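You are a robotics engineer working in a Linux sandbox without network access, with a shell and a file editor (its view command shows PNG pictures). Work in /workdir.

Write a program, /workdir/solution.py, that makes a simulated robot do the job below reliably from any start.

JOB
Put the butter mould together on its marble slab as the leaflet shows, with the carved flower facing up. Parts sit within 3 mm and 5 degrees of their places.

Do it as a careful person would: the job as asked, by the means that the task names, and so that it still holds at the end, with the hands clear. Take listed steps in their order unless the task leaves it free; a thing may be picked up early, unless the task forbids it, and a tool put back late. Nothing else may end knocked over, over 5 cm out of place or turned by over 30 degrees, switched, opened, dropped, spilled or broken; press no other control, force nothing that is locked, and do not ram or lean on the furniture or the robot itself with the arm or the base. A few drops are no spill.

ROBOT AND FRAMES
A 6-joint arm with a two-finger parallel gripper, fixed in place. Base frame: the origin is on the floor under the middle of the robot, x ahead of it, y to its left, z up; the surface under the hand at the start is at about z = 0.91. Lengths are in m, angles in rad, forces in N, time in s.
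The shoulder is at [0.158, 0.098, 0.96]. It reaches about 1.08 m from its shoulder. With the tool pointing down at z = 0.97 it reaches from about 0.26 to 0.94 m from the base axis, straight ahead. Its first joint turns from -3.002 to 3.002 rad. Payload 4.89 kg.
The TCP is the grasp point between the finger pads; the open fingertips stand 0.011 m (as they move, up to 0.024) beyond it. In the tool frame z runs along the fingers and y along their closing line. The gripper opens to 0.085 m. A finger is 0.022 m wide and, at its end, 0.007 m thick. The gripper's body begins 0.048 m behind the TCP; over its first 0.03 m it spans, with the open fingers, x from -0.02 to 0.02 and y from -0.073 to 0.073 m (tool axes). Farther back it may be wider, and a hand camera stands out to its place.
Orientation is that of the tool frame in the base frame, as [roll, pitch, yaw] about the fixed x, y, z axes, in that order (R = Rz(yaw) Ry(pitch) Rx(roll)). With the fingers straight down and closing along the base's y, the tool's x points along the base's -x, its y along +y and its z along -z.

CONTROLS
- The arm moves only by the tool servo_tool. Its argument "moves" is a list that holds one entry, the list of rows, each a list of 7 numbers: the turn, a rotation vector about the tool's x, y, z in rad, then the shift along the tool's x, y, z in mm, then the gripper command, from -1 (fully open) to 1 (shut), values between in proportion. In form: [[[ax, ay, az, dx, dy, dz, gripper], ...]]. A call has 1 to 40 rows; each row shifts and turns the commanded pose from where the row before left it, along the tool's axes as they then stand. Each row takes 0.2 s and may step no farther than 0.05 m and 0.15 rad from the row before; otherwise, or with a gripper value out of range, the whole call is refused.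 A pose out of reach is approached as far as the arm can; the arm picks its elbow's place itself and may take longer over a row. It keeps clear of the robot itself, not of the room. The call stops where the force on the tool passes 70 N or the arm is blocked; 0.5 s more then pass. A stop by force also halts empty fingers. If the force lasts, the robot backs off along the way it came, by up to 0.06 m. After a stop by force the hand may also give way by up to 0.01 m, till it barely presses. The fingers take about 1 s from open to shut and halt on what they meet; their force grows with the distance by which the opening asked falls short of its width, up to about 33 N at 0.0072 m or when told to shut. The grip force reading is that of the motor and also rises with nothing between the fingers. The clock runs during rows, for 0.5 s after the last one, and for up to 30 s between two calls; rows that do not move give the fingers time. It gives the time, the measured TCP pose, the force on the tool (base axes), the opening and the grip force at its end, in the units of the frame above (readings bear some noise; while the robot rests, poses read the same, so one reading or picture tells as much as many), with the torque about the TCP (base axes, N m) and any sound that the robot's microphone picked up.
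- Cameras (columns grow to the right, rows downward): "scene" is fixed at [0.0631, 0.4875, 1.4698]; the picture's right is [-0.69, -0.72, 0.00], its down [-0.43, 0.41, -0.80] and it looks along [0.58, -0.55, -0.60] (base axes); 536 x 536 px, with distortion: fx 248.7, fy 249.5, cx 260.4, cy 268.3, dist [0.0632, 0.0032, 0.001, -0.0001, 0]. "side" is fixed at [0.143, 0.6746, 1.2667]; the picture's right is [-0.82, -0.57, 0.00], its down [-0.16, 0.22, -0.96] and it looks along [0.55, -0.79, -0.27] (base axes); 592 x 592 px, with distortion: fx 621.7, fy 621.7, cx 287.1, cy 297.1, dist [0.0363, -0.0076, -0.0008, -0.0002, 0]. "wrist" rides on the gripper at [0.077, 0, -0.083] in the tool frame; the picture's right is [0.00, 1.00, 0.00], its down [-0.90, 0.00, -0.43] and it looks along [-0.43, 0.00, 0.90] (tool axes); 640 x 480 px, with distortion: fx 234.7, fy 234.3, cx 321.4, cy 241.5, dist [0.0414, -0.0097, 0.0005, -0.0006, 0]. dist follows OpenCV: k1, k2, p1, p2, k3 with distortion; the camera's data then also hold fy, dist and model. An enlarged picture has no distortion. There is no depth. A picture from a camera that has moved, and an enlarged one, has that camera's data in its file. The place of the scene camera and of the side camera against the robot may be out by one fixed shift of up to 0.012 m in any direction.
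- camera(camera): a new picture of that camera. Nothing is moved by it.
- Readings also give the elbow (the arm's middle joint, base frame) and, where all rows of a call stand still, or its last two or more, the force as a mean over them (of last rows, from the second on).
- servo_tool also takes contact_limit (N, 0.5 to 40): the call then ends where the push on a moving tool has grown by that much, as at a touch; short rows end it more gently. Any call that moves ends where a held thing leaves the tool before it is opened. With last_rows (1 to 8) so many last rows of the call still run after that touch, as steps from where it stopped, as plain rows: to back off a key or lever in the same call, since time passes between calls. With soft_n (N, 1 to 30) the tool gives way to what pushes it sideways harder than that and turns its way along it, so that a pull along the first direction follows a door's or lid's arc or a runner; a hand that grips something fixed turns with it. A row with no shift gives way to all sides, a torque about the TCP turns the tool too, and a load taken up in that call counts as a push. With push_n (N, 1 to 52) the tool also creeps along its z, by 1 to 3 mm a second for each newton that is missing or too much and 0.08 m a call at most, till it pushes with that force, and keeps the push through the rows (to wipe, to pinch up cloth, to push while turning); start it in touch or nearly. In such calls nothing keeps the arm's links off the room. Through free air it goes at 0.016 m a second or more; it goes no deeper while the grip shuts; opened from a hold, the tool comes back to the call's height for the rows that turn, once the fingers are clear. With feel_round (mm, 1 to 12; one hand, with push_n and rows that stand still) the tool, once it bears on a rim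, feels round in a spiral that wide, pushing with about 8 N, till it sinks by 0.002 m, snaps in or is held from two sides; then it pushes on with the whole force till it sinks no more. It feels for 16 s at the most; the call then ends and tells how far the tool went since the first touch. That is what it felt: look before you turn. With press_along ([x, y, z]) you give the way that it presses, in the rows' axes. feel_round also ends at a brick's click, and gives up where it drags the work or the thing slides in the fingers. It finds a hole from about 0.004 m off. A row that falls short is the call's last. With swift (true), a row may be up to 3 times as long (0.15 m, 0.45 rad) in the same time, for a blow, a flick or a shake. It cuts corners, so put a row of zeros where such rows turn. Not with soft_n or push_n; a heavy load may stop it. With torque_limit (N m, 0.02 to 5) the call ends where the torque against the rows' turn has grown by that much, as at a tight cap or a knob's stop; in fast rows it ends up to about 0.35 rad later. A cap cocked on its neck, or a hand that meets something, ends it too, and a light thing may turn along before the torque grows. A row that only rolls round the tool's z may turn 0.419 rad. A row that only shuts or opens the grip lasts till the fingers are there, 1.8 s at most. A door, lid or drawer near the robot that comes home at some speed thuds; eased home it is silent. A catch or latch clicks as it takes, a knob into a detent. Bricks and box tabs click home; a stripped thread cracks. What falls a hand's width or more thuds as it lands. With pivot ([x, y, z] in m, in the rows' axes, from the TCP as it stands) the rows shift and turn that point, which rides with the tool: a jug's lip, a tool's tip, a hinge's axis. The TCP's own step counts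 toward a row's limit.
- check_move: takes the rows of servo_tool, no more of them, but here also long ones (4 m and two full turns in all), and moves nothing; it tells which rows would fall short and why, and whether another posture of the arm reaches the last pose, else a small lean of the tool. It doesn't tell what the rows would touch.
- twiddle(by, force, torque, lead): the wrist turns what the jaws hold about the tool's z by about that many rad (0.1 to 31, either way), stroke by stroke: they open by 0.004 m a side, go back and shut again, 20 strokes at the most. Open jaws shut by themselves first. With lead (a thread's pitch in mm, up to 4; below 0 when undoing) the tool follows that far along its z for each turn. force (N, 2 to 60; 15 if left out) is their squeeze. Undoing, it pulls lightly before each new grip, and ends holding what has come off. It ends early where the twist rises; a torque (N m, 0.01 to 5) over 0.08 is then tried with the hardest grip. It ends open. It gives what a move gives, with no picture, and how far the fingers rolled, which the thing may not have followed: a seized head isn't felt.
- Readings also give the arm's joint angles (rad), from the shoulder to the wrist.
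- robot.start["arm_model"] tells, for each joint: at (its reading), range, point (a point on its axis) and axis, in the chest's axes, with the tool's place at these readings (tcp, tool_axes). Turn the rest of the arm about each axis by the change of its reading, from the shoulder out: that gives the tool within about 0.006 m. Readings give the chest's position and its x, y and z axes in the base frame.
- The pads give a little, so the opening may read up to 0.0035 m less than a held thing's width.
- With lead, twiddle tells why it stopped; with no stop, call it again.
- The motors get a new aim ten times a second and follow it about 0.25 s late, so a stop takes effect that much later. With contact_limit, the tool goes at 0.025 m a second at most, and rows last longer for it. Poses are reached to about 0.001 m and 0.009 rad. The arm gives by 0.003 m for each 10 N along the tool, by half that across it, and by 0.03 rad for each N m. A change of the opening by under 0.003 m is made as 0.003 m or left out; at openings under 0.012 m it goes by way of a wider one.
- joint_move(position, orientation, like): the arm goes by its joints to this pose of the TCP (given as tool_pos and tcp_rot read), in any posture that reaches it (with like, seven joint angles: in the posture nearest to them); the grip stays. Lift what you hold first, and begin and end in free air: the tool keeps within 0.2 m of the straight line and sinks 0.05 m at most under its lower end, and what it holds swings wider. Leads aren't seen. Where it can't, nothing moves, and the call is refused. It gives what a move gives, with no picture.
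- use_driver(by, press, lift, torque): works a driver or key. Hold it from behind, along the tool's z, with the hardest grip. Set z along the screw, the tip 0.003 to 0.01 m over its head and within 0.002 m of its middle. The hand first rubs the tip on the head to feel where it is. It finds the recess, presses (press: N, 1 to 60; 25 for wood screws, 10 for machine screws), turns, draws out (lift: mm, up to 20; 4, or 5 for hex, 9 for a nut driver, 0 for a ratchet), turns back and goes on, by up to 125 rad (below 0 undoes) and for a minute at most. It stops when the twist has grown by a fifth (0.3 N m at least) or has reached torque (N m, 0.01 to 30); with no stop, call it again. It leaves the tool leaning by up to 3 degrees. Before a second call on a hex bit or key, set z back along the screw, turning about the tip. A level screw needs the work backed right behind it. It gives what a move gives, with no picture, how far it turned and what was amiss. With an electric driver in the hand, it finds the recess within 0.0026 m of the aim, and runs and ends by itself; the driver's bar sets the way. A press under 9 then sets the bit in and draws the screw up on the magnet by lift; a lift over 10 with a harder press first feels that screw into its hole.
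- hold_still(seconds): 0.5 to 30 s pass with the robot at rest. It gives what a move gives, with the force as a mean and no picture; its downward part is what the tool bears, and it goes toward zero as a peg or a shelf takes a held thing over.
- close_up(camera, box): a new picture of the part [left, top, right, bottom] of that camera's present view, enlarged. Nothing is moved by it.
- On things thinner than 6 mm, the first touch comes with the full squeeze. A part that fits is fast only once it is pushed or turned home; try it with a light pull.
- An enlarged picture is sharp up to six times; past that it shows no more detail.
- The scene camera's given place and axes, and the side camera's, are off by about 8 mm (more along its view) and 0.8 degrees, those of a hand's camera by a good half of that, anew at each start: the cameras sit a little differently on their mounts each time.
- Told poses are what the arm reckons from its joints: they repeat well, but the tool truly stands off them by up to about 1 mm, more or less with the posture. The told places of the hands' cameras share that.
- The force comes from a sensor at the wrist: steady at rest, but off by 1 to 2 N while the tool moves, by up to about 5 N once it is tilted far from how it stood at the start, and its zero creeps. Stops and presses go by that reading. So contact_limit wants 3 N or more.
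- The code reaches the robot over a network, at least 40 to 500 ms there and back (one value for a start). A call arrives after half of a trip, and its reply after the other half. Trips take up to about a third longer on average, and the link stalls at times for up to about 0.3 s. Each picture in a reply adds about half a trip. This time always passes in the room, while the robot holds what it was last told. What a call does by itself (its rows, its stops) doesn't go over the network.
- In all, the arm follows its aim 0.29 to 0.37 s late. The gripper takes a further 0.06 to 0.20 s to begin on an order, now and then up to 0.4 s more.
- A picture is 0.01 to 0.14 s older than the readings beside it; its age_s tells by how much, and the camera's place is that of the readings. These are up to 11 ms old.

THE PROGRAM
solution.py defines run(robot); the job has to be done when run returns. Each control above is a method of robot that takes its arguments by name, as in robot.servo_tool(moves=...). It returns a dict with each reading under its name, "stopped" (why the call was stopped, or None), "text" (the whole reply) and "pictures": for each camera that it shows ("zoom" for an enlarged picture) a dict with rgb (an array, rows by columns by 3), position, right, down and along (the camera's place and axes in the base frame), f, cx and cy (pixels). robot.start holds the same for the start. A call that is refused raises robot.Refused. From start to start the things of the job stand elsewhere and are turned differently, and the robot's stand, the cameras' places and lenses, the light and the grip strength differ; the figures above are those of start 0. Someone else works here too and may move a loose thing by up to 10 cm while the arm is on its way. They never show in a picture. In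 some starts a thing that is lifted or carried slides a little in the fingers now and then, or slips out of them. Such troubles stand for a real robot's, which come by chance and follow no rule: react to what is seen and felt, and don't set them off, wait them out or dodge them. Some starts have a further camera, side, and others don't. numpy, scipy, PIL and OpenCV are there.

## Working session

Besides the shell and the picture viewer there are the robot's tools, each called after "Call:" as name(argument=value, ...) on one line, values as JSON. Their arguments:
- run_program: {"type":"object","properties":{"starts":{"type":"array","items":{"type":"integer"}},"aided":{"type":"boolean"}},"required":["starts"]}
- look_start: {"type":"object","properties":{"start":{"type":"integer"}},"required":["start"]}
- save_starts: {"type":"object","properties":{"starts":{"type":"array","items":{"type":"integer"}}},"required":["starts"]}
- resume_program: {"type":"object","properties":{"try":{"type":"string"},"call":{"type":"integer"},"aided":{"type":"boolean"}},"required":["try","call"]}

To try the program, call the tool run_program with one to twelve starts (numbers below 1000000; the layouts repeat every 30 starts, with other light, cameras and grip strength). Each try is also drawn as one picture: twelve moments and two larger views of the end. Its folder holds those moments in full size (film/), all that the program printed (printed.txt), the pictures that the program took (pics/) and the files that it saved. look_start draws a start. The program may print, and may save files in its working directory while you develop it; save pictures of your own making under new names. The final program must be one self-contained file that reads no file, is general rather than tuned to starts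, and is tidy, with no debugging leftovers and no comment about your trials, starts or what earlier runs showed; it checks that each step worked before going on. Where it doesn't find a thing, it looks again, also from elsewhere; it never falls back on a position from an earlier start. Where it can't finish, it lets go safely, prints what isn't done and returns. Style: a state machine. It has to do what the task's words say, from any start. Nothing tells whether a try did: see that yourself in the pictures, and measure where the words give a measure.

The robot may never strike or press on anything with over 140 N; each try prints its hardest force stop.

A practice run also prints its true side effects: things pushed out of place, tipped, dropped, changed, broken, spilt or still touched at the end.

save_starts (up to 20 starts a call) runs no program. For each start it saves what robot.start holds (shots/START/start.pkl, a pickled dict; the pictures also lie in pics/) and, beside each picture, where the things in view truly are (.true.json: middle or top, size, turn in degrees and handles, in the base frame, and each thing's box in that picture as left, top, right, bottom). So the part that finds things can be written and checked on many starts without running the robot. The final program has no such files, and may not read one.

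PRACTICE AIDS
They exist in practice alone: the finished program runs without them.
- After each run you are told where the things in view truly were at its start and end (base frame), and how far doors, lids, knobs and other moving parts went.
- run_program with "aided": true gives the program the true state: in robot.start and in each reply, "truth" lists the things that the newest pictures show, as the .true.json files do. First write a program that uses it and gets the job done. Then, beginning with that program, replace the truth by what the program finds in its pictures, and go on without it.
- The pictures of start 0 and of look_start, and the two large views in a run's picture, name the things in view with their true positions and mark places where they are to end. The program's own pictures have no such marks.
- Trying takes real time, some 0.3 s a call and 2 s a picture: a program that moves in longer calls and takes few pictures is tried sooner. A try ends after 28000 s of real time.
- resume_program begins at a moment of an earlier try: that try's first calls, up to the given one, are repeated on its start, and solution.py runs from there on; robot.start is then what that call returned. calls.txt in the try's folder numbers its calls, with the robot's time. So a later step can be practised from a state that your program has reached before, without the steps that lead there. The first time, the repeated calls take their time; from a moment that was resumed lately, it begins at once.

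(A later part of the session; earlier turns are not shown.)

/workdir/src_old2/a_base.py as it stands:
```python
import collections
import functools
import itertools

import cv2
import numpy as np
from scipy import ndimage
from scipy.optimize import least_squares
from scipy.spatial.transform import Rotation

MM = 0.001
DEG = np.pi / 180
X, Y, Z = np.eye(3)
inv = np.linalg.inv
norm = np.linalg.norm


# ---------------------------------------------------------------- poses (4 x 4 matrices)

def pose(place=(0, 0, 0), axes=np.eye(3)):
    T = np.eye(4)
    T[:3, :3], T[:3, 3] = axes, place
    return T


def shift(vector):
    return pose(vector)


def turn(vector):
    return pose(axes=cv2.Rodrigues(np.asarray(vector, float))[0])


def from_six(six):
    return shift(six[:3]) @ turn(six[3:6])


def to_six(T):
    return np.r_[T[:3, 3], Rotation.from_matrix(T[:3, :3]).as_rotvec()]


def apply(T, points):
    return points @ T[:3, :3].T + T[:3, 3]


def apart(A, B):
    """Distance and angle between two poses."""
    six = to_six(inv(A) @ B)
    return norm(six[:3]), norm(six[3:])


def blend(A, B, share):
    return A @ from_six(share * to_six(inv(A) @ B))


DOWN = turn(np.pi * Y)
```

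```bash
cd /workdir && wc -l src/*.py && cat src/g_job.py
```

```text
   61 src/a_base.py
   78 src/b_shapes.py
  129 src/c_arm.py
  223 src/d_vision.py
  197 src/e_find.py
  207 src/f_plan.py
  418 src/g_job.py
   98 src/vis0.py
   78 src/x_debug.py
   28 src/x_inspect.py
   10 src/x_probe.py
   27 src/x_survey.py
   38 src/xlib.py
 1592 total


# ---------------------------------------------------------------- the job

FLAT = [2 * MM, 2 * MM, 0.5 * MM, 0.003, 0.003, 0.02]  # how far the slab may be off where it was last seen


class Eye:
    """Takes pictures with the hand camera."""

    LEVEL = COUNTER + 0.3

    def __init__(self, arm, planner):
        self.arm, self.planner = arm, planner
        told = inv(arm.pose) @ camera_pose(arm.robot.start["pictures"]["wrist"])
        along = told[:3, 2] * (1 - Y) / norm(told[:3, 2] * (1 - Y))
        self.mount = Mount(pose(told[:3, 3] * (1 - Y), np.transpose([Y, np.cross(along, Y), along])))
        self.lens = self.view(arm.robot.start["pictures"]["wrist"])

    def view(self, picture, width=None):
        return View(picture, self.mount, self.arm.width if width is None else width)

    def picture(self):
        return self.arm.robot.camera(camera="wrist")["pictures"]["wrist"]

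    def pixels(self, tool, points):
        return self.lens.pixels(apply(inv(tool @ self.mount.told @ self.mount.error), points))

    def close_up(self, points, border=16):
        """An enlarged view that takes in some points."""
        pixels, size = self.pixels(self.arm.pose, points), np.array(self.lens.rgb.shape[1::-1])
        low, high = np.clip([pixels.min(0) - border, pixels.max(0) + border], 0, size)
        extent = size * np.clip(((high - low) / size).max(), 1 / 6, 0.9)
        low = np.clip((low + high - extent) / 2, 0, size - extent)
        box = [int(value) for value in (*low, *(low + extent))]
        return self.view(self.arm.robot.close_up(camera="wrist", box=box)["pictures"]["zoom"])

    def vantage(self, point, offset):
        """A tool pose, above everything, from which the camera sees a point from about a given side."""
        options = []
        for nearer, yaw, lean in itertools.product((0, 0.04, 0.08, 0.13, 0.2), range(-165, 180, 30), (0, 20)):
            eye = point + offset - nearer * outward(point - HANDY)
            tool = leaning(eye, yaw, lean)
            tool[:3, 3] = np.r_[(eye - tool[:3, :3] @ self.mount.told[:3, 3])[:2], self.LEVEL]
            column, row = (self.pixels(tool, point) - self.lens.centre) / self.lens.focal
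            if abs(column) < 0.55 and -0.6 < row < -0.02:
                sight = np.linspace(point, apply(tool, self.mount.told[:3, 3]), 12)[2:]
                hidden = self.planner.ground.distance(sight).min() < 0.01
                options.append((25 * nearer + lean / 30 + 4 * hidden + 0.6 * apart(self.arm.aim, tool)[1], tool))
        for _, tool in sorted(options, key=lambda option: option[0]):
            if self.planner.reach(tool) is not None:
                return tool
        raise Trouble("a part is too far away to look at")


class Job:
    """The state machine: each state is a method that returns the next state, or None at the end."""

    # Tool x, y, yaw and lean for the pictures that map the counter.
    SURVEY = [(0.72, -0.2, 90, 0), (0.5, -0.3, 0, 0), (0.5, 0, 0, 0), (0.5, 0.28, 0, 0), (0.78, -0.02, 0, 0),
              (0.74, 0.2, -90, 0), (0.88, 0.05, -130, 20), (0.87, -0.17, -170, 20)]
    # Tool yaw and pitch for the pictures of the slab that calibrate the camera.
    SIGHTS = [(-100, 15), (0, 25), (0, 0), (100, 15)]
    # Sideways steps (mm, along and across a part) that are tried when it stands on a rim.
    NUDGES = [(0, 0), (0, 0.9), (0, -0.9), (1, 0), (-1, 0), (1, 0.9), (-1, -0.9), (-1, 0.9), (1, -0.9),
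              (0, 1.8), (0, -1.8), (2, 0), (-2, 0), (2, 1), (-2, -1), (-2, 1), (2, -1)]
    MOST_TROUBLES, MOST_GRIPS = 14, 30

    def __init__(self, robot):
        self.arm = Arm(robot)
        self.planner = Planner(self.arm)
        self.eye = Eye(self.arm, self.planner)
        self.slab, self.parts = None, []
        self.part = self.place = self.grip = None  # what is being worked on
        self.held = None  # the part's pose in the tool frame, while the fingers hold it
        self.goal = None  # where it is to go: in the slab's frame if it has a place, else in the base frame
        self.seat = None  # the same in the frame of the arm's readings
        self.awkward = None  # where a part stood for which there was no grip
        self.troubles = self.grips = self.surveys = 0

    def run(self):
        state = self.survey
        while state:
            try:
                state = state()
            except (Trouble, self.arm.robot.Refused) as trouble:
                print(f"{state.__name__}: {trouble}")
                self.troubles += 1
                self.arm.aim = self.arm.pose
                if state in (self.let_go, self.finish):
                    break
                state = self.recover if self.troubles < self.MOST_TROUBLES else self.let_go
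        for place in self.open_places():
            print(f"Not done: the {place.name} is not in its place.")

    # ---- helpers

    def open_places(self):
        return [place for place in PLACES if not any(part.place is place for part in self.parts)]

    def travel(self, goal):
        load = self.part if self.held is not None else None
        arrived = self.arm.swing(self.planner.way(goal, load, self.held), 0.03 if load else 0.04)
        if load:
            self.feel_hold()
        if not arrived:
            self.planner.avoid.append(goal)
            raise Trouble("the arm was stopped on its way")

    def lift(self):
        low, top = self.planner.lifts(self.arm.aim)
        self.arm.slide(low, 0.007)
        self.arm.slide(top, 0.015)

    def rise(self):
        """Goes up to the level for looking, and nearer to the base where the arm needs that."""
        for level in (min(self.arm.pose[2, 3] + 0.07, Eye.LEVEL), Eye.LEVEL):
            goals = [shift((level - self.arm.aim[2, 3]) * Z - pull * outward(self.arm.aim[:3, 3])) @ self.arm.aim
                     for pull in np.arange(0, 0.2, 0.02)]
            self.arm.slide(next((goal for goal in goals if self.planner.reach(goal) is not None), goals[0]), 0.04)

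    def feel_hold(self):
        self.part.pose = self.arm.pose @ self.held
        if self.arm.width < 5 * MM:
            self.held = None
            raise Trouble("the part has slipped out of the fingers")

    def look_at_hold(self):
        """Measures how the part sits between the fingers."""
        shape = self.part.shape
        points = apply(self.held, shape.skin)
        view = self.eye.close_up(apply(self.arm.pose, points[points[:, 0] > -15 * MM]), 24)
        held = settle(view, shape, self.held, (fingertip(self.grip.width) - 5 * MM) * Z)
        spins = (0, 4, -4, 9, -9, 15, -15) if shape is PRESSER else (0,)  # a round knob can also spin
        spread = [MM, 0.5 * MM, 0.5 * MM, 0.006, 0.006, 0.03 if shape is PRESSER else 0.006]
        seen = max((fit(shape, view.tool @ held @ turn(spin * DEG * Z), [view], spread, 2.4 * MM, frame=view.tool)
                    for spin in spins), key=lambda f: f.evidence)
        if seen.share < 0.4:
            raise Trouble("the part has shifted too far in the fingers")
        self.part.pose, self.held = seen.pose, inv(view.tool) @ seen.pose

    def height(self):
        """How far the held part stands over its seat."""
        return apply(self.arm.pose @ self.held, self.part.shape.middle)[2] - apply(self.seat, self.part.shape.middle)[2]

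    def views_of(self, thing, across):
        """Close views of a thing from two opposite sides."""
        views = []
        for side in sorted((across, -across), key=lambda side: (thing.middle - self.arm.aim[:3, 3]) @ side):
            self.travel(self.eye.vantage(thing.middle, 0.11 * side))
            views.append(self.eye.close_up(np.vstack([apply(T, shape.skin) for shape, T in (thing, self.part)])))
        return views

    def move_slab(self, T):
        for part in self.parts:
            if part.place:
                part.pose = T @ inv(self.slab.pose) @ part.pose
        self.slab.pose = T

    def look_at_slab(self, views, reach=3 * MM):
        seen = fit(SLAB, self.slab.pose, views, FLAT, reach, self.parts)
        if seen.share < 0.65:
            raise Trouble("the slab is no longer where it was seen")
        self.move_slab(seen.pose)

    def seats(self):
        """The open places of the part's kind, each with the ways round in which the part fills it."""
        turns = [np.eye(4)] if self.part.shape is LONG_WALL else [np.eye(4), HALF_TURN]
        return [(place, place.pose @ T) for place in self.open_places() if place.shape is self.part.shape for T in turns]

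    def calibrate(self, views):
        """Looks at the slab from several sides, to learn how the camera truly sits and where the slab lies."""
        for slab in search(SLAB, views, 1, []):
            views = []
            for yaw, pitch in self.SIGHTS:
                tools = [shift(slab[:3, 3]) @ turn(yaw * DEG * Z) @ DOWN @ turn(tilt * DEG * Y)
                         @ shift(-apply(self.eye.mount.told, 0.28 * Z)) for tilt in (pitch, 25, 35, 15, 0)]
                tool = next((tool for tool in tools if self.planner.reach(tool) is not None), None)
                if tool is not None and self.arm.swing([tool]):
                    views.append(self.eye.close_up(apply(slab, SLAB.skin), 30))
            if len(views) > 2:
                slab, misfit = calibrate(self.eye.mount, slab, views)
                if misfit < 1.5 * MM:
                    return slab
        raise Trouble("the slab is not seen clearly")

    # ---- states

    def survey(self):
        """Maps the counter and finds the slab and the loose parts; each time from somewhat other places."""
        self.rise()
        self.arm.opening = 0.085
        inward, twist = 0.05 * (self.surveys % 4), (0, 25, -25)[self.surveys % 3]
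        self.surveys += 1
        pictures = []
        for x, y, yaw, lean in self.SURVEY:
            stop = leaning([x + inward * (HANDY[0] - x), y + inward * (HANDY[1] - y), Eye.LEVEL + 0.01], yaw + twist, lean)
            if self.planner.reach(stop) is not None and self.arm.swing([stop]):
                pictures.append(self.eye.picture())
        if self.slab is None:
            self.eye.mount.balance([self.eye.view(picture) for picture in pictures])
            views = [self.eye.view(picture) for picture in pictures]
            self.arm.kinematics.spare_shoulder(counter_is_near(views))
            self.slab = Part(SLAB, self.calibrate(views))
        views = [self.eye.view(picture) for picture in pictures]
        self.parts = [part for part in self.parts if part.place]
        if fit(SLAB, self.slab.pose, views, FLAT, 3 * MM, self.parts).share < 0.7:
            for T in search(SLAB, views, 1, [], [COUNTER]):
                self.move_slab(min(T, T @ HALF_TURN, key=lambda T: apart(T, self.slab.pose)[1]))
        for floors in ((COUNTER, COUNTER + BOARD), COUNTER + np.array([20, 30, 45, 62, 82]) * MM):
            for shape in (COLLAR, BLOCK, PRESSER, LONG_WALL, SHORT_WALL):
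                count = sum(place.shape is shape for place in PLACES) - sum(part.shape is shape for part in self.parts)
                if count:
                    self.parts += [Part(shape, T) for T in search(shape, views, count, [self.slab, *self.parts], floors)]
        self.planner.things = [self.slab, *self.parts]
        self.planner.ground = Ground(views, self.planner.things)
        return self.choose

    def choose(self):
        """Takes up the leaflet's next step, with the fitting part that is nearest to the slab."""
        if not self.open_places() or self.grips >= self.MOST_GRIPS:
            return self.finish
        place = self.open_places()[0]
        loose = [part for part in self.parts if part.shape is place.shape and not part.place]
        if not loose:
            raise Trouble(f"the {place.name} is not in sight")
        self.part = min(loose, key=lambda part: norm(part.middle - self.slab.middle)
                        + (self.awkward is not None and norm(part.middle - self.awkward) < 0.02))
        return self.inspect

    def inspect(self):
        """Looks at the part from both sides, to tell exactly how it stands."""
        part = self.part
        views = self.views_of(part, outward(part.pose[:3, 2 if part.up[1] else 1]))
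        seen = identify(part.shape, part.pose, views, self.planner.others(part), 7 * MM)
        if seen.share < 0.88:
            again = identify(part.shape, seen.pose, views, self.planner.others(part), 4 * MM)
            seen = max(seen, again, key=lambda f: f.evidence)
        if seen.share < 0.5:
            raise Trouble("the part is no longer where it was seen")
        part.pose = seen.pose
        flipped = part.pose @ about(part.shape.middle, np.pi * Y)
        if part.shape is BLOCK and flower_sign(flipped, views) > flower_sign(part.pose, views):
            part.pose = flipped
        if part.shape is SHORT_WALL and part.up[2] < 0:
            part.pose = flipped
        for place, goal in self.seats():
            distance, angle = apart(self.slab.pose @ goal, part.pose)
            if distance < 2.5 * MM and angle < 3 * DEG:
                part.place = place
                return self.choose
        return self.plan

    def plan(self):
        """Chooses a grip, and where the part goes with it: into the mould, or first to a free spot."""
        part, planner = self.part, self.planner
        if part.up[2] == 1:
            seats = self.seats()
            goals = [self.slab.pose @ shift(place.drop * Z) @ goal for place, goal in seats]
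            choice = planner.choose(part, ((grip, goals) for grip in upright_grips(part.shape)))
            if choice:
                self.grip = choice[0]
                self.place, self.goal = next(seat for seat, goal in zip(seats, goals) if goal is choice[1])
                return self.take
            goals = planner.resting_poses(part, Z)
            options = ((grip, goals) for grip in upright_grips(part.shape, (0, 15, -15, 30, -30, 45, -45, 60, -60)))
        else:
            ways = [zip(turning_grips(part.shape, part.up, up), itertools.repeat(planner.resting_poses(part, up)))
                    for up in next_up(part)]
            goals = planner.resting_poses(part, part.up)
            shifts = ((grip, goals) for side in (X, -X, Y, -Y, Z, -Z) if not side @ part.up
                      for grip in turning_grips(part.shape, part.up, side, (0, 20)))
            options = itertools.chain(*zip(*ways), shifts)
        choice = planner.choose(part, options)
        if choice is None:
            self.awkward = part.middle
            planner.avoid.clear()
            raise Trouble("no grip leaves room for the hand")
        self.place, (self.grip, self.goal) = None, choice
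        return self.take

    def take(self):
        """Grips the part and lifts it, after a last look from close by."""
        arm, part, grip = self.arm, self.part, self.grip
        self.grips += 1
        arm.opening = grip.opening
        self.travel(self.planner.lifts(part.pose @ grip.tool)[1])
        view = self.eye.close_up(apply(part.pose, part.shape.skin))
        spread = [2 * MM, 2 * MM, 0.5 * MM, 0.006, 0.006, 0.03]
        seen = fit(part.shape, part.pose, [view], spread, 4 * MM, self.planner.others(part))
        if seen.share < 0.5:
            raise Trouble("the part is no longer where it was seen")
        part.pose = seen.pose
        goal = arm.pose @ inv(view.tool) @ part.pose @ grip.tool
        low = shift(0.025 * Z) @ goal
        through = arm.follow(arm.line(arm.aim, low, 0.005) + arm.line(low, goal, 0.003) + [goal], contact_limit=5)
        if not through and apart(arm.pose, goal)[0] > 3 * MM:
            self.planner.avoid.append(goal)
            raise Trouble("the fingers met something on their way down")
        arm.set_fingers(0, 5)
        if abs(arm.width + MM - grip.width) > 3.5 * MM:
            self.planner.avoid.append(goal)
            raise Trouble("the fingers did not close on the part as planned")
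        self.held = from_six(to_six(inv(arm.pose) @ goal) * [1, 0, 1, 0, 1, 0]) @ inv(grip.tool)
        self.lift()
        self.feel_hold()
        return self.carry if self.place else self.set_down

    def carry(self):
        """Brings the part over its place and lines it up by sight."""
        arm, part = self.arm, self.part
        hover = shift((self.place.entry + 12 * MM) * Z)
        self.travel(shift(0.02 * Z) @ hover @ self.slab.pose @ self.goal @ inv(self.held))
        for _ in range(5):
            self.look_at_hold()
            view = self.eye.close_up(apply(self.slab.pose, SLAB.skin))
            self.look_at_slab([view])
            self.seat = arm.pose @ inv(view.tool) @ self.slab.pose @ self.goal
            tool = shift(self.place.drop * Z) @ self.seat @ inv(self.held)
            if self.planner.tool_margin(tool, self.grip.width + RELEASE, part, care=0.6) < -0.25:
                raise Trouble("the part has slid so far that the hand would not clear the mould")
            distance, angle = apart(arm.pose @ self.held, hover @ self.seat)
            if distance < 1.5 * MM and angle < 0.7 * DEG:
                break
            arm.slide(hover @ self.seat @ inv(self.held) @ inv(arm.pose) @ arm.aim, 0.008)
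            self.feel_hold()
        return self.insert

    def insert(self):
        """Lowers the part by feel; where it meets a rim, it is raised and tried a little to the side."""
        arm, drop = self.arm, self.place.drop
        centre, lowest = arm.aim[:3, 3], self.height()
        nudges = iter(self.NUDGES)
        while True:
            depth = self.height() - (drop or -1.5 * MM)
            through = arm.slide(shift(-depth * Z) @ arm.aim, 0.0012, contact_limit=4)
            self.feel_hold()
            if through or self.height() < drop + 4 * MM:
                return self.release
            if self.height() < lowest - 4 * MM:
                centre, lowest, nudges = arm.aim[:3, 3], self.height(), iter(self.NUDGES)
            nudge = next(nudges, None)
            if nudge is None:
                raise Trouble("the part does not go in")
            raised = shift(3 * MM * Z) @ arm.aim
            aside = (centre - raised[:3, 3]) * (1 - Z) + self.seat[:3, :2] @ nudge * MM
            arm.follow([raised, shift(aside) @ raised, shift(aside) @ raised])

    def set_down(self):
        """Stands the part on a free spot of the counter."""
        arm = self.arm
        self.seat = self.goal
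        self.travel(shift(0.04 * Z) @ self.seat @ inv(self.held))
        with contextlib.suppress(Trouble):
            self.look_at_hold()
        arm.slide(shift(0.015 * Z) @ self.seat @ inv(self.held) @ inv(arm.pose) @ arm.aim, 0.008)
        arm.slide(shift(-(self.height() + 6 * MM) * Z) @ arm.aim, 0.001, contact_limit=3)
        self.feel_hold()
        if self.height() > 12 * MM:
            self.planner.avoid.append(self.seat @ inv(self.held))
            raise Trouble("something lies on the free spot")
        self.place = None
        return self.release

    def release(self):
        self.arm.set_fingers(self.grip.width + RELEASE, 4)
        self.held = None
        self.lift()
        return self.check if self.place else self.inspect

    def check(self):
        """Looks from two sides whether the part sits in its place."""
        part = self.part
        part.pose = self.slab.pose @ self.goal
        views = self.views_of(self.slab, outward(part.pose[:3, 1]))
        self.look_at_slab(views)
        seat = self.slab.pose @ self.goal
        seen = fit(part.shape, seat, views, [3 * MM] * 3 + [0.03] * 3, 2.4 * MM, self.planner.others(part))
        part.pose = seen.pose
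        distance, angle = apart(seat, seen.pose)
        if seen.share < 0.4 or distance > 2.8 * MM or angle > 3 * DEG:
            raise Trouble(f"the {self.place.name} does not sit in its place")
        part.place = self.place
        return self.choose

    def recover(self):
        """Backs away, puts down what the hand still holds, and looks at everything anew."""
        arm, part = self.arm, self.part
        if self.held is None or arm.width < 5 * MM:
            self.held = None
            arm.set_fingers(max(arm.width, self.grip.opening if self.grip else 0))
            return self.survey
        if arm.pose[2, 3] < Eye.LEVEL - 0.1:
            self.lift()
        self.feel_hold()
        grip = self.grip._replace(tool=inv(self.held))
        for goal in self.planner.resting_poses(part, part.up):
            if self.planner.grip_margin(part, grip, goal, grip.width + RELEASE, 0.3) > 0.3:
                self.goal = goal
                return self.set_down
        return self.let_go

    def let_go(self):
        """Gives up: lowers what the hand still holds until it rests on something, and opens the fingers."""
        arm = self.arm
        if self.held is not None:
            arm.slide(shift((COUNTER - arm.aim[2, 3]) * Z) @ arm.aim, 0.003, contact_limit=4)
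            self.held = None
        arm.set_fingers(min(arm.width + 12 * MM, 0.085))
        return self.finish

    def finish(self):
        """Takes the hand clear."""
        self.rise()


def run(robot):
    Job(robot).run()
```

```bash
cd /workdir && cat src/f_plan.py
```

```text
# ---------------------------------------------------------------- grips and ways

Grip = collections.namedtuple("Grip", "tool width opening")
Place = collections.namedtuple("Place", "name shape pose entry drop", defaults=[0])
HALF_TURN = turn(np.pi * Z)
RELEASE = 7 * MM  # how much the fingers open to let go
HANDY = np.array([0.55, 0.05, COUNTER])  # the middle of the area that the arm reaches best

# The leaflet's order. Poses are in the slab's frame. Entry is the height over its place at which a part meets the
# others; drop is the height at which the fingers have to let go of it.
PLACES = [Place("flower block", BLOCK, np.eye(4), 8 * MM)]
PLACES += [Place("long wall", LONG_WALL, side @ shift([0, 32 * MM, -GROOVE * MM]), (18 + GROOVE) * MM)
           for side in (np.eye(4), HALF_TURN)]
PLACES += [Place("short wall", SHORT_WALL, side @ shift([55 * MM, 0, -GROOVE * MM]) @ turn(np.pi / 2 * Z), 66 * MM)
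           for side in (np.eye(4), HALF_TURN)]
PLACES += [Place("collar", COLLAR, shift((50 - GROOVE) * MM * Z), 16 * MM, 10 * MM),
           Place("presser", PRESSER, shift(18 * MM * Z), (48 - GROOVE) * MM)]


class Part:
    """A thing on the counter, with the place in the mould that it has been seen to fill."""

    def __init__(self, shape, T):
        self.shape, self.pose, self.place = shape, T, None

    def __iter__(self):
        return iter((self.shape, self.pose))

    @property
    def middle(self):
        return apply(self.pose, self.shape.middle)

    @property
    def up(self):
        return up_axis(self.pose)


def make_grip(tip, closing, approach, width, spare):
    """A grip in a part's frame, from the point between the fingertips (mm, like width and spare)."""
    tcp = np.asarray(tip) * MM - approach * fingertip(width * MM)
    tool = pose(tcp, np.transpose([np.cross(closing, approach), closing, approach]))
    return Grip(tool, width * MM, min(width + spare, 85) * MM)


def upright_grips(shape, pitches=(0, 15, -15, 30, -30)):
    """Grips from above, the better ones first."""
    spots, width, spares = {
        BLOCK: ([(x, 0, 5) for x in (0, 15, -15, 28, -28)], 50, (16, 9)),
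        LONG_WALL: ([(x, 0, 55.5) for x in (20, 0, 32, -20, -32)], 12, (16, 8)),
        SHORT_WALL: ([(0, 0, 44), (0, 0, 50)], 10, (16, 7)),
        COLLAR: ([(0, 45, 8), (0, -45, 8)], 12, (16, 8)),
        PRESSER: ([(0, 0, 62)], 35, (20,))}[shape]
    if shape is LONG_WALL and max(pitches) > 30:
        spots += [(56, 0, 55.5), (-56, 0, 55.5)]
    for pitch, spot, spare in itertools.product(np.array(pitches) * DEG, spots, spares):
        tip = spot + 11 * abs(np.sin(pitch)) * Z
        grip = make_grip(tip, -Y, -np.cos(pitch) * Z - np.sin(pitch) * X, width, spare)
        yield grip
        yield grip._replace(tool=about(shape.middle * Z, np.pi * Z) @ grip.tool)


def turning_grips(shape, up, then, slants=(45, 35, 55)):
    """Slanted grips that hold a part both with one axis up and, after a quarter turn, with another."""
    body = shape.high[:2].max(0), shape.low[:2].min(0)
    middle, half = (body[0] + body[1]) / 2 / MM, (body[0] - body[1]) / 2 / MM
    closing = np.cross(up, then)
    width = round(2 * abs(half @ closing))
    for depth, inset, slant, spare, sign in itertools.product(
            (20, 12, 8, 5, 2, 0), (45, 25, 13), np.array(slants) * DEG, (18, 9), (1, -1)):
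        tip = middle + up * (abs(half @ up) - depth) + then * (abs(half @ then) - inset)
        if depth < 2 * abs(half @ up) - 6 and inset < abs(half @ then) and width < 76:
            yield make_grip(tip, sign * closing, -np.cos(slant) * up - np.sin(slant) * then, width, spare)


def next_up(part):
    """The axes that may point up after the next quarter turn of a part that has to be set upright."""
    if part.shape is SHORT_WALL:
        return [Z, -Z]
    return [Z] if part.up[0] else [X, -X]


class Planner:
    """Chooses poses and ways that the arm reaches and that keep clear of everything known."""

    LIFT = 0.08

    def __init__(self, arm):
        self.arm, self.ground, self.things = arm, None, []
        self.avoid = []  # tool poses at which the hand met something unseen

    def others(self, thing):
        return [other for other in self.things if other is not thing]

    def reach(self, tool, care=1.0):
        return self.arm.kinematics.solve(tool, self.arm.joints, care)

    def margin(self, shape, T, skip=None, room=4 * MM):
        """Above 1 where a shape has all the room that it should have, below 0 where it collides."""
        points = apply(T, shape.skin)
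        margins = [self.ground.height(points).min() / (room / 2), self.ground.distance(points).min() / (15 * MM)]
        return min(margins + [gap(shape, T, *thing) / room for thing in self.others(skip)])

    def tool_margin(self, tool, opening, skip=None, room=4 * MM, care=1.0):
        """The margin of the hand and of the arm behind it."""
        joints = self.reach(tool, care)
        if joints is None:
            return -np.inf
        _, axes, points = self.arm.kinematics.forward(joints)
        corners = [*points[2:5], points[5] - 0.1 * axes[5], points[5]]
        links = np.concatenate([np.linspace(a, b, 6) for a, b in zip(corners, corners[1:])])
        free = [self.ground.distance(links), self.ground.height(links)]
        free += [shape.distance(apply(inv(T), links)) for shape, T in self.others(skip)]
        return min((np.min(free) - 0.05) / (15 * MM), self.margin(gripper(round(opening / MM)), tool, skip, room))

    def lifts(self, tool):
        """Two tool poses on the way up from a grip; the upper lies nearer to the base where the arm needs that."""
        tops = [shift(self.LIFT * Z - pull * outward(tool[:3, 3])) @ tool for pull in (0, 0.015, 0.03, 0.05)]
        return shift(0.025 * Z) @ tool, next((top for top in tops if self.reach(top) is not None), tops[0])

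    def grip_margin(self, part, grip, T, opening, enough):
        """The margin of a grip on a part at a pose, and on the way down to it."""
        tool = T @ grip.tool
        margin = self.tool_margin(tool, grip.width, part)
        if margin <= enough or any(norm((tool - T)[:2, 3]) < 0.02 and apart(tool, T)[1] < 0.2 for T in self.avoid):
            return -np.inf
        low, top = self.lifts(tool)
        for stop in (tool, low, top):
            margin = min(margin, self.tool_margin(stop, opening, part))
            if margin <= enough:
                return margin
        if norm((top - low)[:2, 3]) > MM:
            margin = min(margin, *(self.margin(part.shape, blend(low, top, share) @ inv(grip.tool), part)
                                   for share in (0.3, 0.6, 1)))
        return margin

    def choose(self, part, options):
        """Of grips, each with some goals: the first pair that leaves room at both ends, else the roomiest, or None."""
        best, choice = 0.3, None
        for grip, goals in options:
            if gap(gripper(round(grip.width / MM)), grip.tool, part.shape, np.eye(4)) < -0.8 * MM:
                continue
            taking = self.grip_margin(part, grip, part.pose, grip.opening, best)
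            for goal in goals if taking > best else ():
                margin = min(taking, self.grip_margin(part, grip, goal, grip.width + RELEASE, best))
                if margin > best:
                    best, choice = margin, (grip, goal)
                if best >= min(taking, 1):
                    break
            if best >= 1:
                break
        return choice

    def free_spots(self, part):
        """Roomy spots of bare counter well within reach."""
        room = ndimage.distance_transform_edt(self.ground.bare)[::10, ::10] * CELL
        spots = GRID[::10, ::10].reshape(-1, 3) + COUNTER * Z
        clear = np.min([shape.distance(apply(inv(T), spots)) for shape, T in self.others(part)], 0)
        room = np.min([room.ravel() + 0.02, clear, self.ground.distance(spots) - 0.02], 0)
        costs = norm(spots - part.middle, axis=1) + 4 * np.maximum(norm(spots - HANDY, axis=1) - 0.15, 0)
        costs += 40 * np.maximum(0.11 - room, 0)
        chosen = []
        for index in np.argsort(costs):
            if len(chosen) < 3 and room[index] > 0.07 and all(norm(spots[index] - spot) > 0.1 for spot in chosen):
                chosen.append(spots[index])
        return chosen

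    def resting_poses(self, part, up):
        """Poses on free spots with an axis of the part pointing up, those that need the least turning first."""
        rest = standing(part.shape, pose(axes=Rotation.align_vectors([Z], [up])[0].as_matrix()))
        turned = sorted((turn(yaw * DEG * Z) @ rest for yaw in range(0, 360, 45)), key=lambda T: apart(T, part.pose)[1])
        poses = [shift(spot) @ T for spot in self.free_spots(part) for T in turned]
        return [T for T in poses if self.margin(part.shape, shift(5 * MM * Z) @ T, part) >= 1]

    def way(self, goal, load=None, held=None):
        """Corners of the lowest and shortest way to a tool pose that is free; else of the roomiest."""
        start, width, best, choice = self.arm.aim, self.arm.width, -np.inf, None
        ways = [[goal]]
        for lift, pull in sorted(itertools.product((0, 0.04, 0.08, 0.14, 0.2), (0, 0.08, 0.18)), key=sum):
            level = max(start[2, 3], goal[2, 3]) + lift
            ways.append([shift((level - T[2, 3]) * Z - pull * outward(T[:3, 3]) * (norm(T[:2, 3]) > 0.55)) @ T
                         for T in (start, goal)] + [goal])
        for corners in ways:
            margin = np.inf
            for tool in self.arm.path(corners, 0.03) or [None]:
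                margin = min(margin, -np.inf if tool is None else self.tool_margin(tool, width, load, 12 * MM, 0.6))
                if load and margin > best:
                    margin = min(margin, self.margin(load.shape, tool @ held, load, 12 * MM))
                if margin <= best:
                    break
            if margin > best + 0.05:
                best, choice = margin, corners
            if best >= 0.8:
                break
        if choice is None:
            raise Trouble("no way leads there")
        return choice


def outward(point):
    return np.r_[point[:2] / norm(point[:2]), 0]


def leaning(place, yaw, lean):
    """A tool pose that points down, or leans away from the base."""
    return shift(place) @ turn(lean * DEG * np.cross(outward(np.asarray(place)), Z)) @ turn(yaw * DEG * Z) @ DOWN
```

```bash
cd /workdir && cat src/a_base.py src/b_shapes.py src/c_arm.py
```

```text
import collections
import contextlib
import functools
import itertools

import cv2
import numpy as np
from scipy import ndimage
from scipy.optimize import least_squares
from scipy.spatial.transform import Rotation

MM = 0.001
DEG = np.pi / 180
X, Y, Z = np.eye(3)
inv = np.linalg.inv
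norm = np.linalg.norm


# ---------------------------------------------------------------- poses (4 x 4 matrices)

def pose(place=(0, 0, 0), axes=np.eye(3)):
    T = np.eye(4)
    T[:3, :3], T[:3, 3] = axes, place
    return T


def shift(vector):
    return pose(vector)


def turn(vector):
    return pose(axes=cv2.Rodrigues(np.asarray(vector, float))[0])


def about(point, rotation):
    return shift(point) @ turn(rotation) @ shift(-np.asarray(point))


def from_six(six):
    return shift(six[:3]) @ turn(six[3:6])


def to_six(T):
    return np.r_[T[:3, 3], Rotation.from_matrix(T[:3, :3]).as_rotvec()]


def apply(T, points):
    return points @ T[:3, :3].T + T[:3, 3]


def apart(A, B):
    """Distance and angle between two poses."""
    six = to_six(inv(A) @ B)
    return norm(six[:3]), norm(six[3:])


def blend(A, B, share):
    return A @ from_six(share * to_six(inv(A) @ B))


DOWN = turn(np.pi * Y)


# ---------------------------------------------------------------- shapes

def mirrored(box, *axes):
    """A box (x from, x to, y from, y to, z from, z to, in mm) and its mirror images."""
    boxes = [np.array(box, float).reshape(3, 2)]
    for axis in axes:
        boxes += [b * (1 - 2 * np.eye(3)[axis])[:, None] for b in boxes]
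    return [b.ravel() for b in boxes]


class Shape:
    """A union of boxes, with points along its outer edges. Round bits get boxes, but no sharp edges."""

    def __init__(self, boxes, round_bits=(), spacing=2, rounding=0.8):
        self.rounding = rounding * MM
        corners = np.array([*boxes, *round_bits], float).reshape(-1, 3, 2) * MM
        self.low, self.high = corners.min(2), corners.max(2)
        self.size = self.high.max(0) - self.low.min(0)
        self.middle = (self.high.max(0) + self.low.min(0)) / 2
        rows = []
        for index, (low, high) in enumerate(zip(self.low, self.high)):
            for along, a, b in ((X, Y, Z), (Y, Z, X), (Z, X, Y)):
                count = max(2, round((high - low) @ along / (spacing * MM)))
                shares = (np.arange(count)[:, None] + 0.5) / count - 0.5
                for u, v in ((a, b), (a, -b), (-a, b), (-a, -b)):
                    points = (low + high) / 2 + (high - low) * (shares * along + (u + v) / 2)
                    outer = np.all([self.distance(points + 1e-5 * d) > 0 for d in (u - v, v - u, u + v)], 0)
                    rows += [np.r_[p, along, u, v, index < len(boxes)] for p in points[outer]]
        rows = np.array(rows)
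        self.skin = rows[:, :3]
        self.points, self.tangents, self.faces_a, self.faces_b = np.split(rows[rows[:, 12] > 0, :12], 4, 1)

    def distance(self, points):
        """Signed distance from the shape."""
        gap = np.maximum(self.low - points[:, None], points[:, None] - self.high)
        return (norm(np.maximum(gap, 0), axis=2) + np.minimum(gap.max(2), 0)).min(1)

    def hides(self, points, eye):
        ray = (eye - points + 1e-12)[:, None]
        a, b = (self.low - points[:, None]) / ray, (self.high - points[:, None]) / ray
        enter, leave = np.minimum(a, b).max(2), np.maximum(a, b).min(2)
        return ((enter < leave) & (leave > 0) & (enter < 1)).any(1)


def fingertip(opening):
    """How far the fingertips stand beyond the TCP."""
    return np.sqrt(0.0575 ** 2 - (opening / 2 - 0.0057) ** 2) - 0.033


@functools.lru_cache(None)
def gripper(opening_mm):
    """The hand in the tool frame."""
    half, tip = opening_mm / 2, fingertip(opening_mm * MM) / MM
    boxes = [(-19.5, 19.5, -22, 22, -62, -48), (-19.5, 19.5, -43, 43, -100, -62), (-38, 38, -38, 38, -290, -100),
             (-55, -30, -16, 16, -122, -82), (38, 98, -15, 15, -128, -83)]
    boxes += mirrored((-11, 11, half, half + 7, tip - 6, tip), 1)
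    boxes += mirrored((-11, 11, half, half + 13.5, tip - 37, tip - 6), 1)
    boxes += mirrored((-14, 14, half + 1, half + 31, tip - 55, tip - 37), 1)
    links = (((half + 8, tip - 52), (13, -70)), ((half + 26, tip - 55), (58 + half / 10, -64 - half / 2)))
    for start, end in links:
        for y, z in np.linspace(start, end, 4):
            boxes += mirrored((-19.5, 19.5, y - 7, y + 7, z - 7, z + 7), 1)
    return Shape(boxes, spacing=7)


GROOVE = 12
SLAB = Shape([(-95, 95, -65, 65, -28, -GROOVE), (-49.5, 49.5, -25.5, 25.5, -GROOVE, 0),
              *mirrored((-95, 95, 38.5, 65, -GROOVE, 0), 1), *mirrored((68.5, 95, -38.5, 38.5, -GROOVE, 0), 0),
              *mirrored((60.5, 68.5, -25.5, 25.5, -GROOVE, 0), 0)], mirrored((27, 33, -3, 3, 0, 8), 0), rounding=0)
BLOCK = Shape([(-49, 49, -25, 25, 0, 18)])
LONG_WALL = Shape([(-68, 68, -1, 6, 0, 66), (-49.5, 49.5, -6, -1, 0, 66), *mirrored((60.5, 68, -6, -1, 0, 66), 0),
                   (-45, 45, 6, 11, 46, 50)])
SHORT_WALL = Shape([(-30.5, 30.5, -5, 5, 0, 66)])
COLLAR = Shape([*mirrored((-81, 81, 39, 51, 0, 16), 1), *mirrored((69, 81, -39, 39, 0, 16), 0)])
PRESSER = Shape([(-48.5, 48.5, -24.5, 24.5, 0, 12)], [(-9, 9, -9, 9, 12, 60), (-17, 17, -17, 17, 60, 84)])
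LEAFLET = Shape([(0, 4, -165, 165, 0, 305)], spacing=100)


# ---------------------------------------------------------------- the arm

class Trouble(Exception):
    """A step did not work out; the state machine decides how to go on."""


class Kinematics:
    """The arm's joints, from the model that the robot gives."""

    MARGINS = np.array([0.1, 0.1, 0.3, 0.15, 0.1, 0.1])

    def __init__(self, start):
        model = start["arm_model"]
        self.used = norm(model["axis"], axis=1) > 0.5
        self.axes, self.points, self.zero, self.limits = (
            np.array(model[key])[self.used] for key in ("axis", "point", "at", "range"))
        self.chest = pose(start["chest position"], np.transpose(start["chest axes"]))
        self.tool = pose(model["tcp"], Rotation.from_matrix(np.transpose(model["tool_axes"])).as_matrix())
        self.spare_shoulder(True)

    def spare_shoulder(self, near):
        """Limits the first joint so that the shoulder does not swing into the edge of a counter that is near."""
        self.limits[0, 0] = (-0.92 if near else -np.pi / 2) - self.MARGINS[0]

    def forward(self, joints):
        """The tool's pose, and each joint's axis and a point on it."""
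        T, axes, points = self.chest, [], []
        for axis, point, angle in zip(self.axes, self.points, joints - self.zero):
            axes.append(T[:3, :3] @ axis)
            points.append(apply(T, point))
            T = T @ shift(point) @ turn(axis * angle) @ shift(-point)
        return T @ self.tool, np.array(axes), np.array(points)

    def solve(self, goal, joints, care=1.0):
        """Joint angles for a tool pose, well inside their ranges, or None."""
        joints = joints.copy()
        for _ in range(40):
            T, axes, points = self.forward(joints)
            error = np.r_[goal[:3, 3] - T[:3, 3], to_six(goal @ inv(T))[3:]]
            if norm(error) < 2e-4:
                joints[-1] = (joints[-1] + np.pi) % (2 * np.pi) - np.pi
                room = np.minimum(joints - self.limits[:, 0], self.limits[:, 1] - joints)
                return joints if (room > care * self.MARGINS).all() and np.sin(joints[4]) > care * 0.35 else None
            J = np.c_[np.cross(axes, T[:3, 3] - points), axes].T
            step = np.linalg.solve(J.T @ J + 1e-4 * np.eye(6), J.T @ error)
            joints += step / max(1, np.abs(step[:-1]).max() / 0.3)
            joints[2] = max(joints[2], 0.15)  # the elbow stays up
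        return None


class Arm:
    """Moves the tool along lists of poses and keeps the newest readings."""

    def __init__(self, robot):
        self.robot = robot
        self.kinematics = Kinematics(robot.start)
        self.note(robot.start)
        self.aim = self.pose
        self.opening = self.width

    def note(self, reply):
        self.reply = reply
        self.pose = pose(reply["tool_pos"], Rotation.from_euler("xyz", reply["tcp_rot"]).as_matrix())
        self.joints = np.array(reply["joint angles"])[self.kinematics.used]
        self.width = reply["width"]
        self.force = np.array(reply.get("mean force", reply["wrist_force"]))

    def follow(self, poses, **options):
        """Runs one row for each pose; tells whether all of them ran."""
        grip = float(np.clip(1 - 2 * self.opening / 0.085, -1, 1))
        for first in range(0, len(poses), 40):
            rows = []
            for T in poses[first:first + 40]:
                six = to_six(inv(self.aim) @ T)
                rows.append([*six[3:].tolist(), *(six[:3] / MM).tolist(), grip])
                self.aim = T
            self.note(self.robot.servo_tool(moves=[rows], **options))
            if self.reply["stopped"] or "out of reach" in self.reply["text"]:
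                self.aim = self.pose
                return False
        self.aim = blend(self.aim, self.pose, 0.4)
        return True

    @staticmethod
    def line(start, goal, step):
        distance, angle = apart(start, goal)
        count = int(max(distance / step, angle / 0.12)) + 1
        return [blend(start, goal, (k + 1) / count) for k in range(count)]

    def slide(self, goal, step=0.02, **options):
        return self.follow(self.line(self.aim, goal, step) + [goal], **options)

    def sweep(self, start, start_joints, goal, goal_joints, step):
        """Poses on the way that the joints take, drawn to a straight line where the arm reaches that."""
        distance = norm(goal[:3, 3] - start[:3, 3])
        count = int(1.3 * max(distance / step, np.abs(goal_joints - start_joints).sum() / 0.2)) + 2
        shares = np.linspace(0, 1, count + 1)
        shares = 0.5 * shares + 0.25 * (1 - np.cos(np.pi * shares))
        joints = start_joints + shares[:, None] * (goal_joints - start_joints)
        curved = [self.kinematics.forward(angles)[0] for angles in joints]
        first, last = inv(curved[0]) @ start, inv(curved[-1]) @ goal
        curved = [T @ blend(first, last, s) for s, T in zip(shares, curved)]
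        straight = [pose((1 - s) * start[:3, 3] + s * goal[:3, 3], T[:3, :3]) for s, T in zip(shares, curved)]
        reached = all(self.kinematics.solve(T, angles, 0.6) is not None for T, angles in zip(straight[1:], joints[1:]))
        return (straight if reached else curved)[1:]

    def path(self, corners, step):
        """Poses from the present aim through some corners, or None if one of these is out of reach."""
        poses, joints = [self.aim], self.joints
        for corner in corners:
            reached = self.kinematics.solve(corner, joints, 0.7)
            if reached is None:
                return None
            if max(apart(poses[-1], corner)) > 1e-3:
                poses += self.sweep(poses[-1], joints, corner, reached, step)
            joints = reached
        return poses[1:] + [corners[-1]]

    def swing(self, corners, step=0.04):
        poses = [self.aim]
        for T in self.path(corners, step):
            poses += self.line(poses[-1], T, 0.045)
        return self.follow(poses[1:])

    def set_fingers(self, opening, rows=3):
        self.opening = opening
        self.follow([self.aim] * rows)
```

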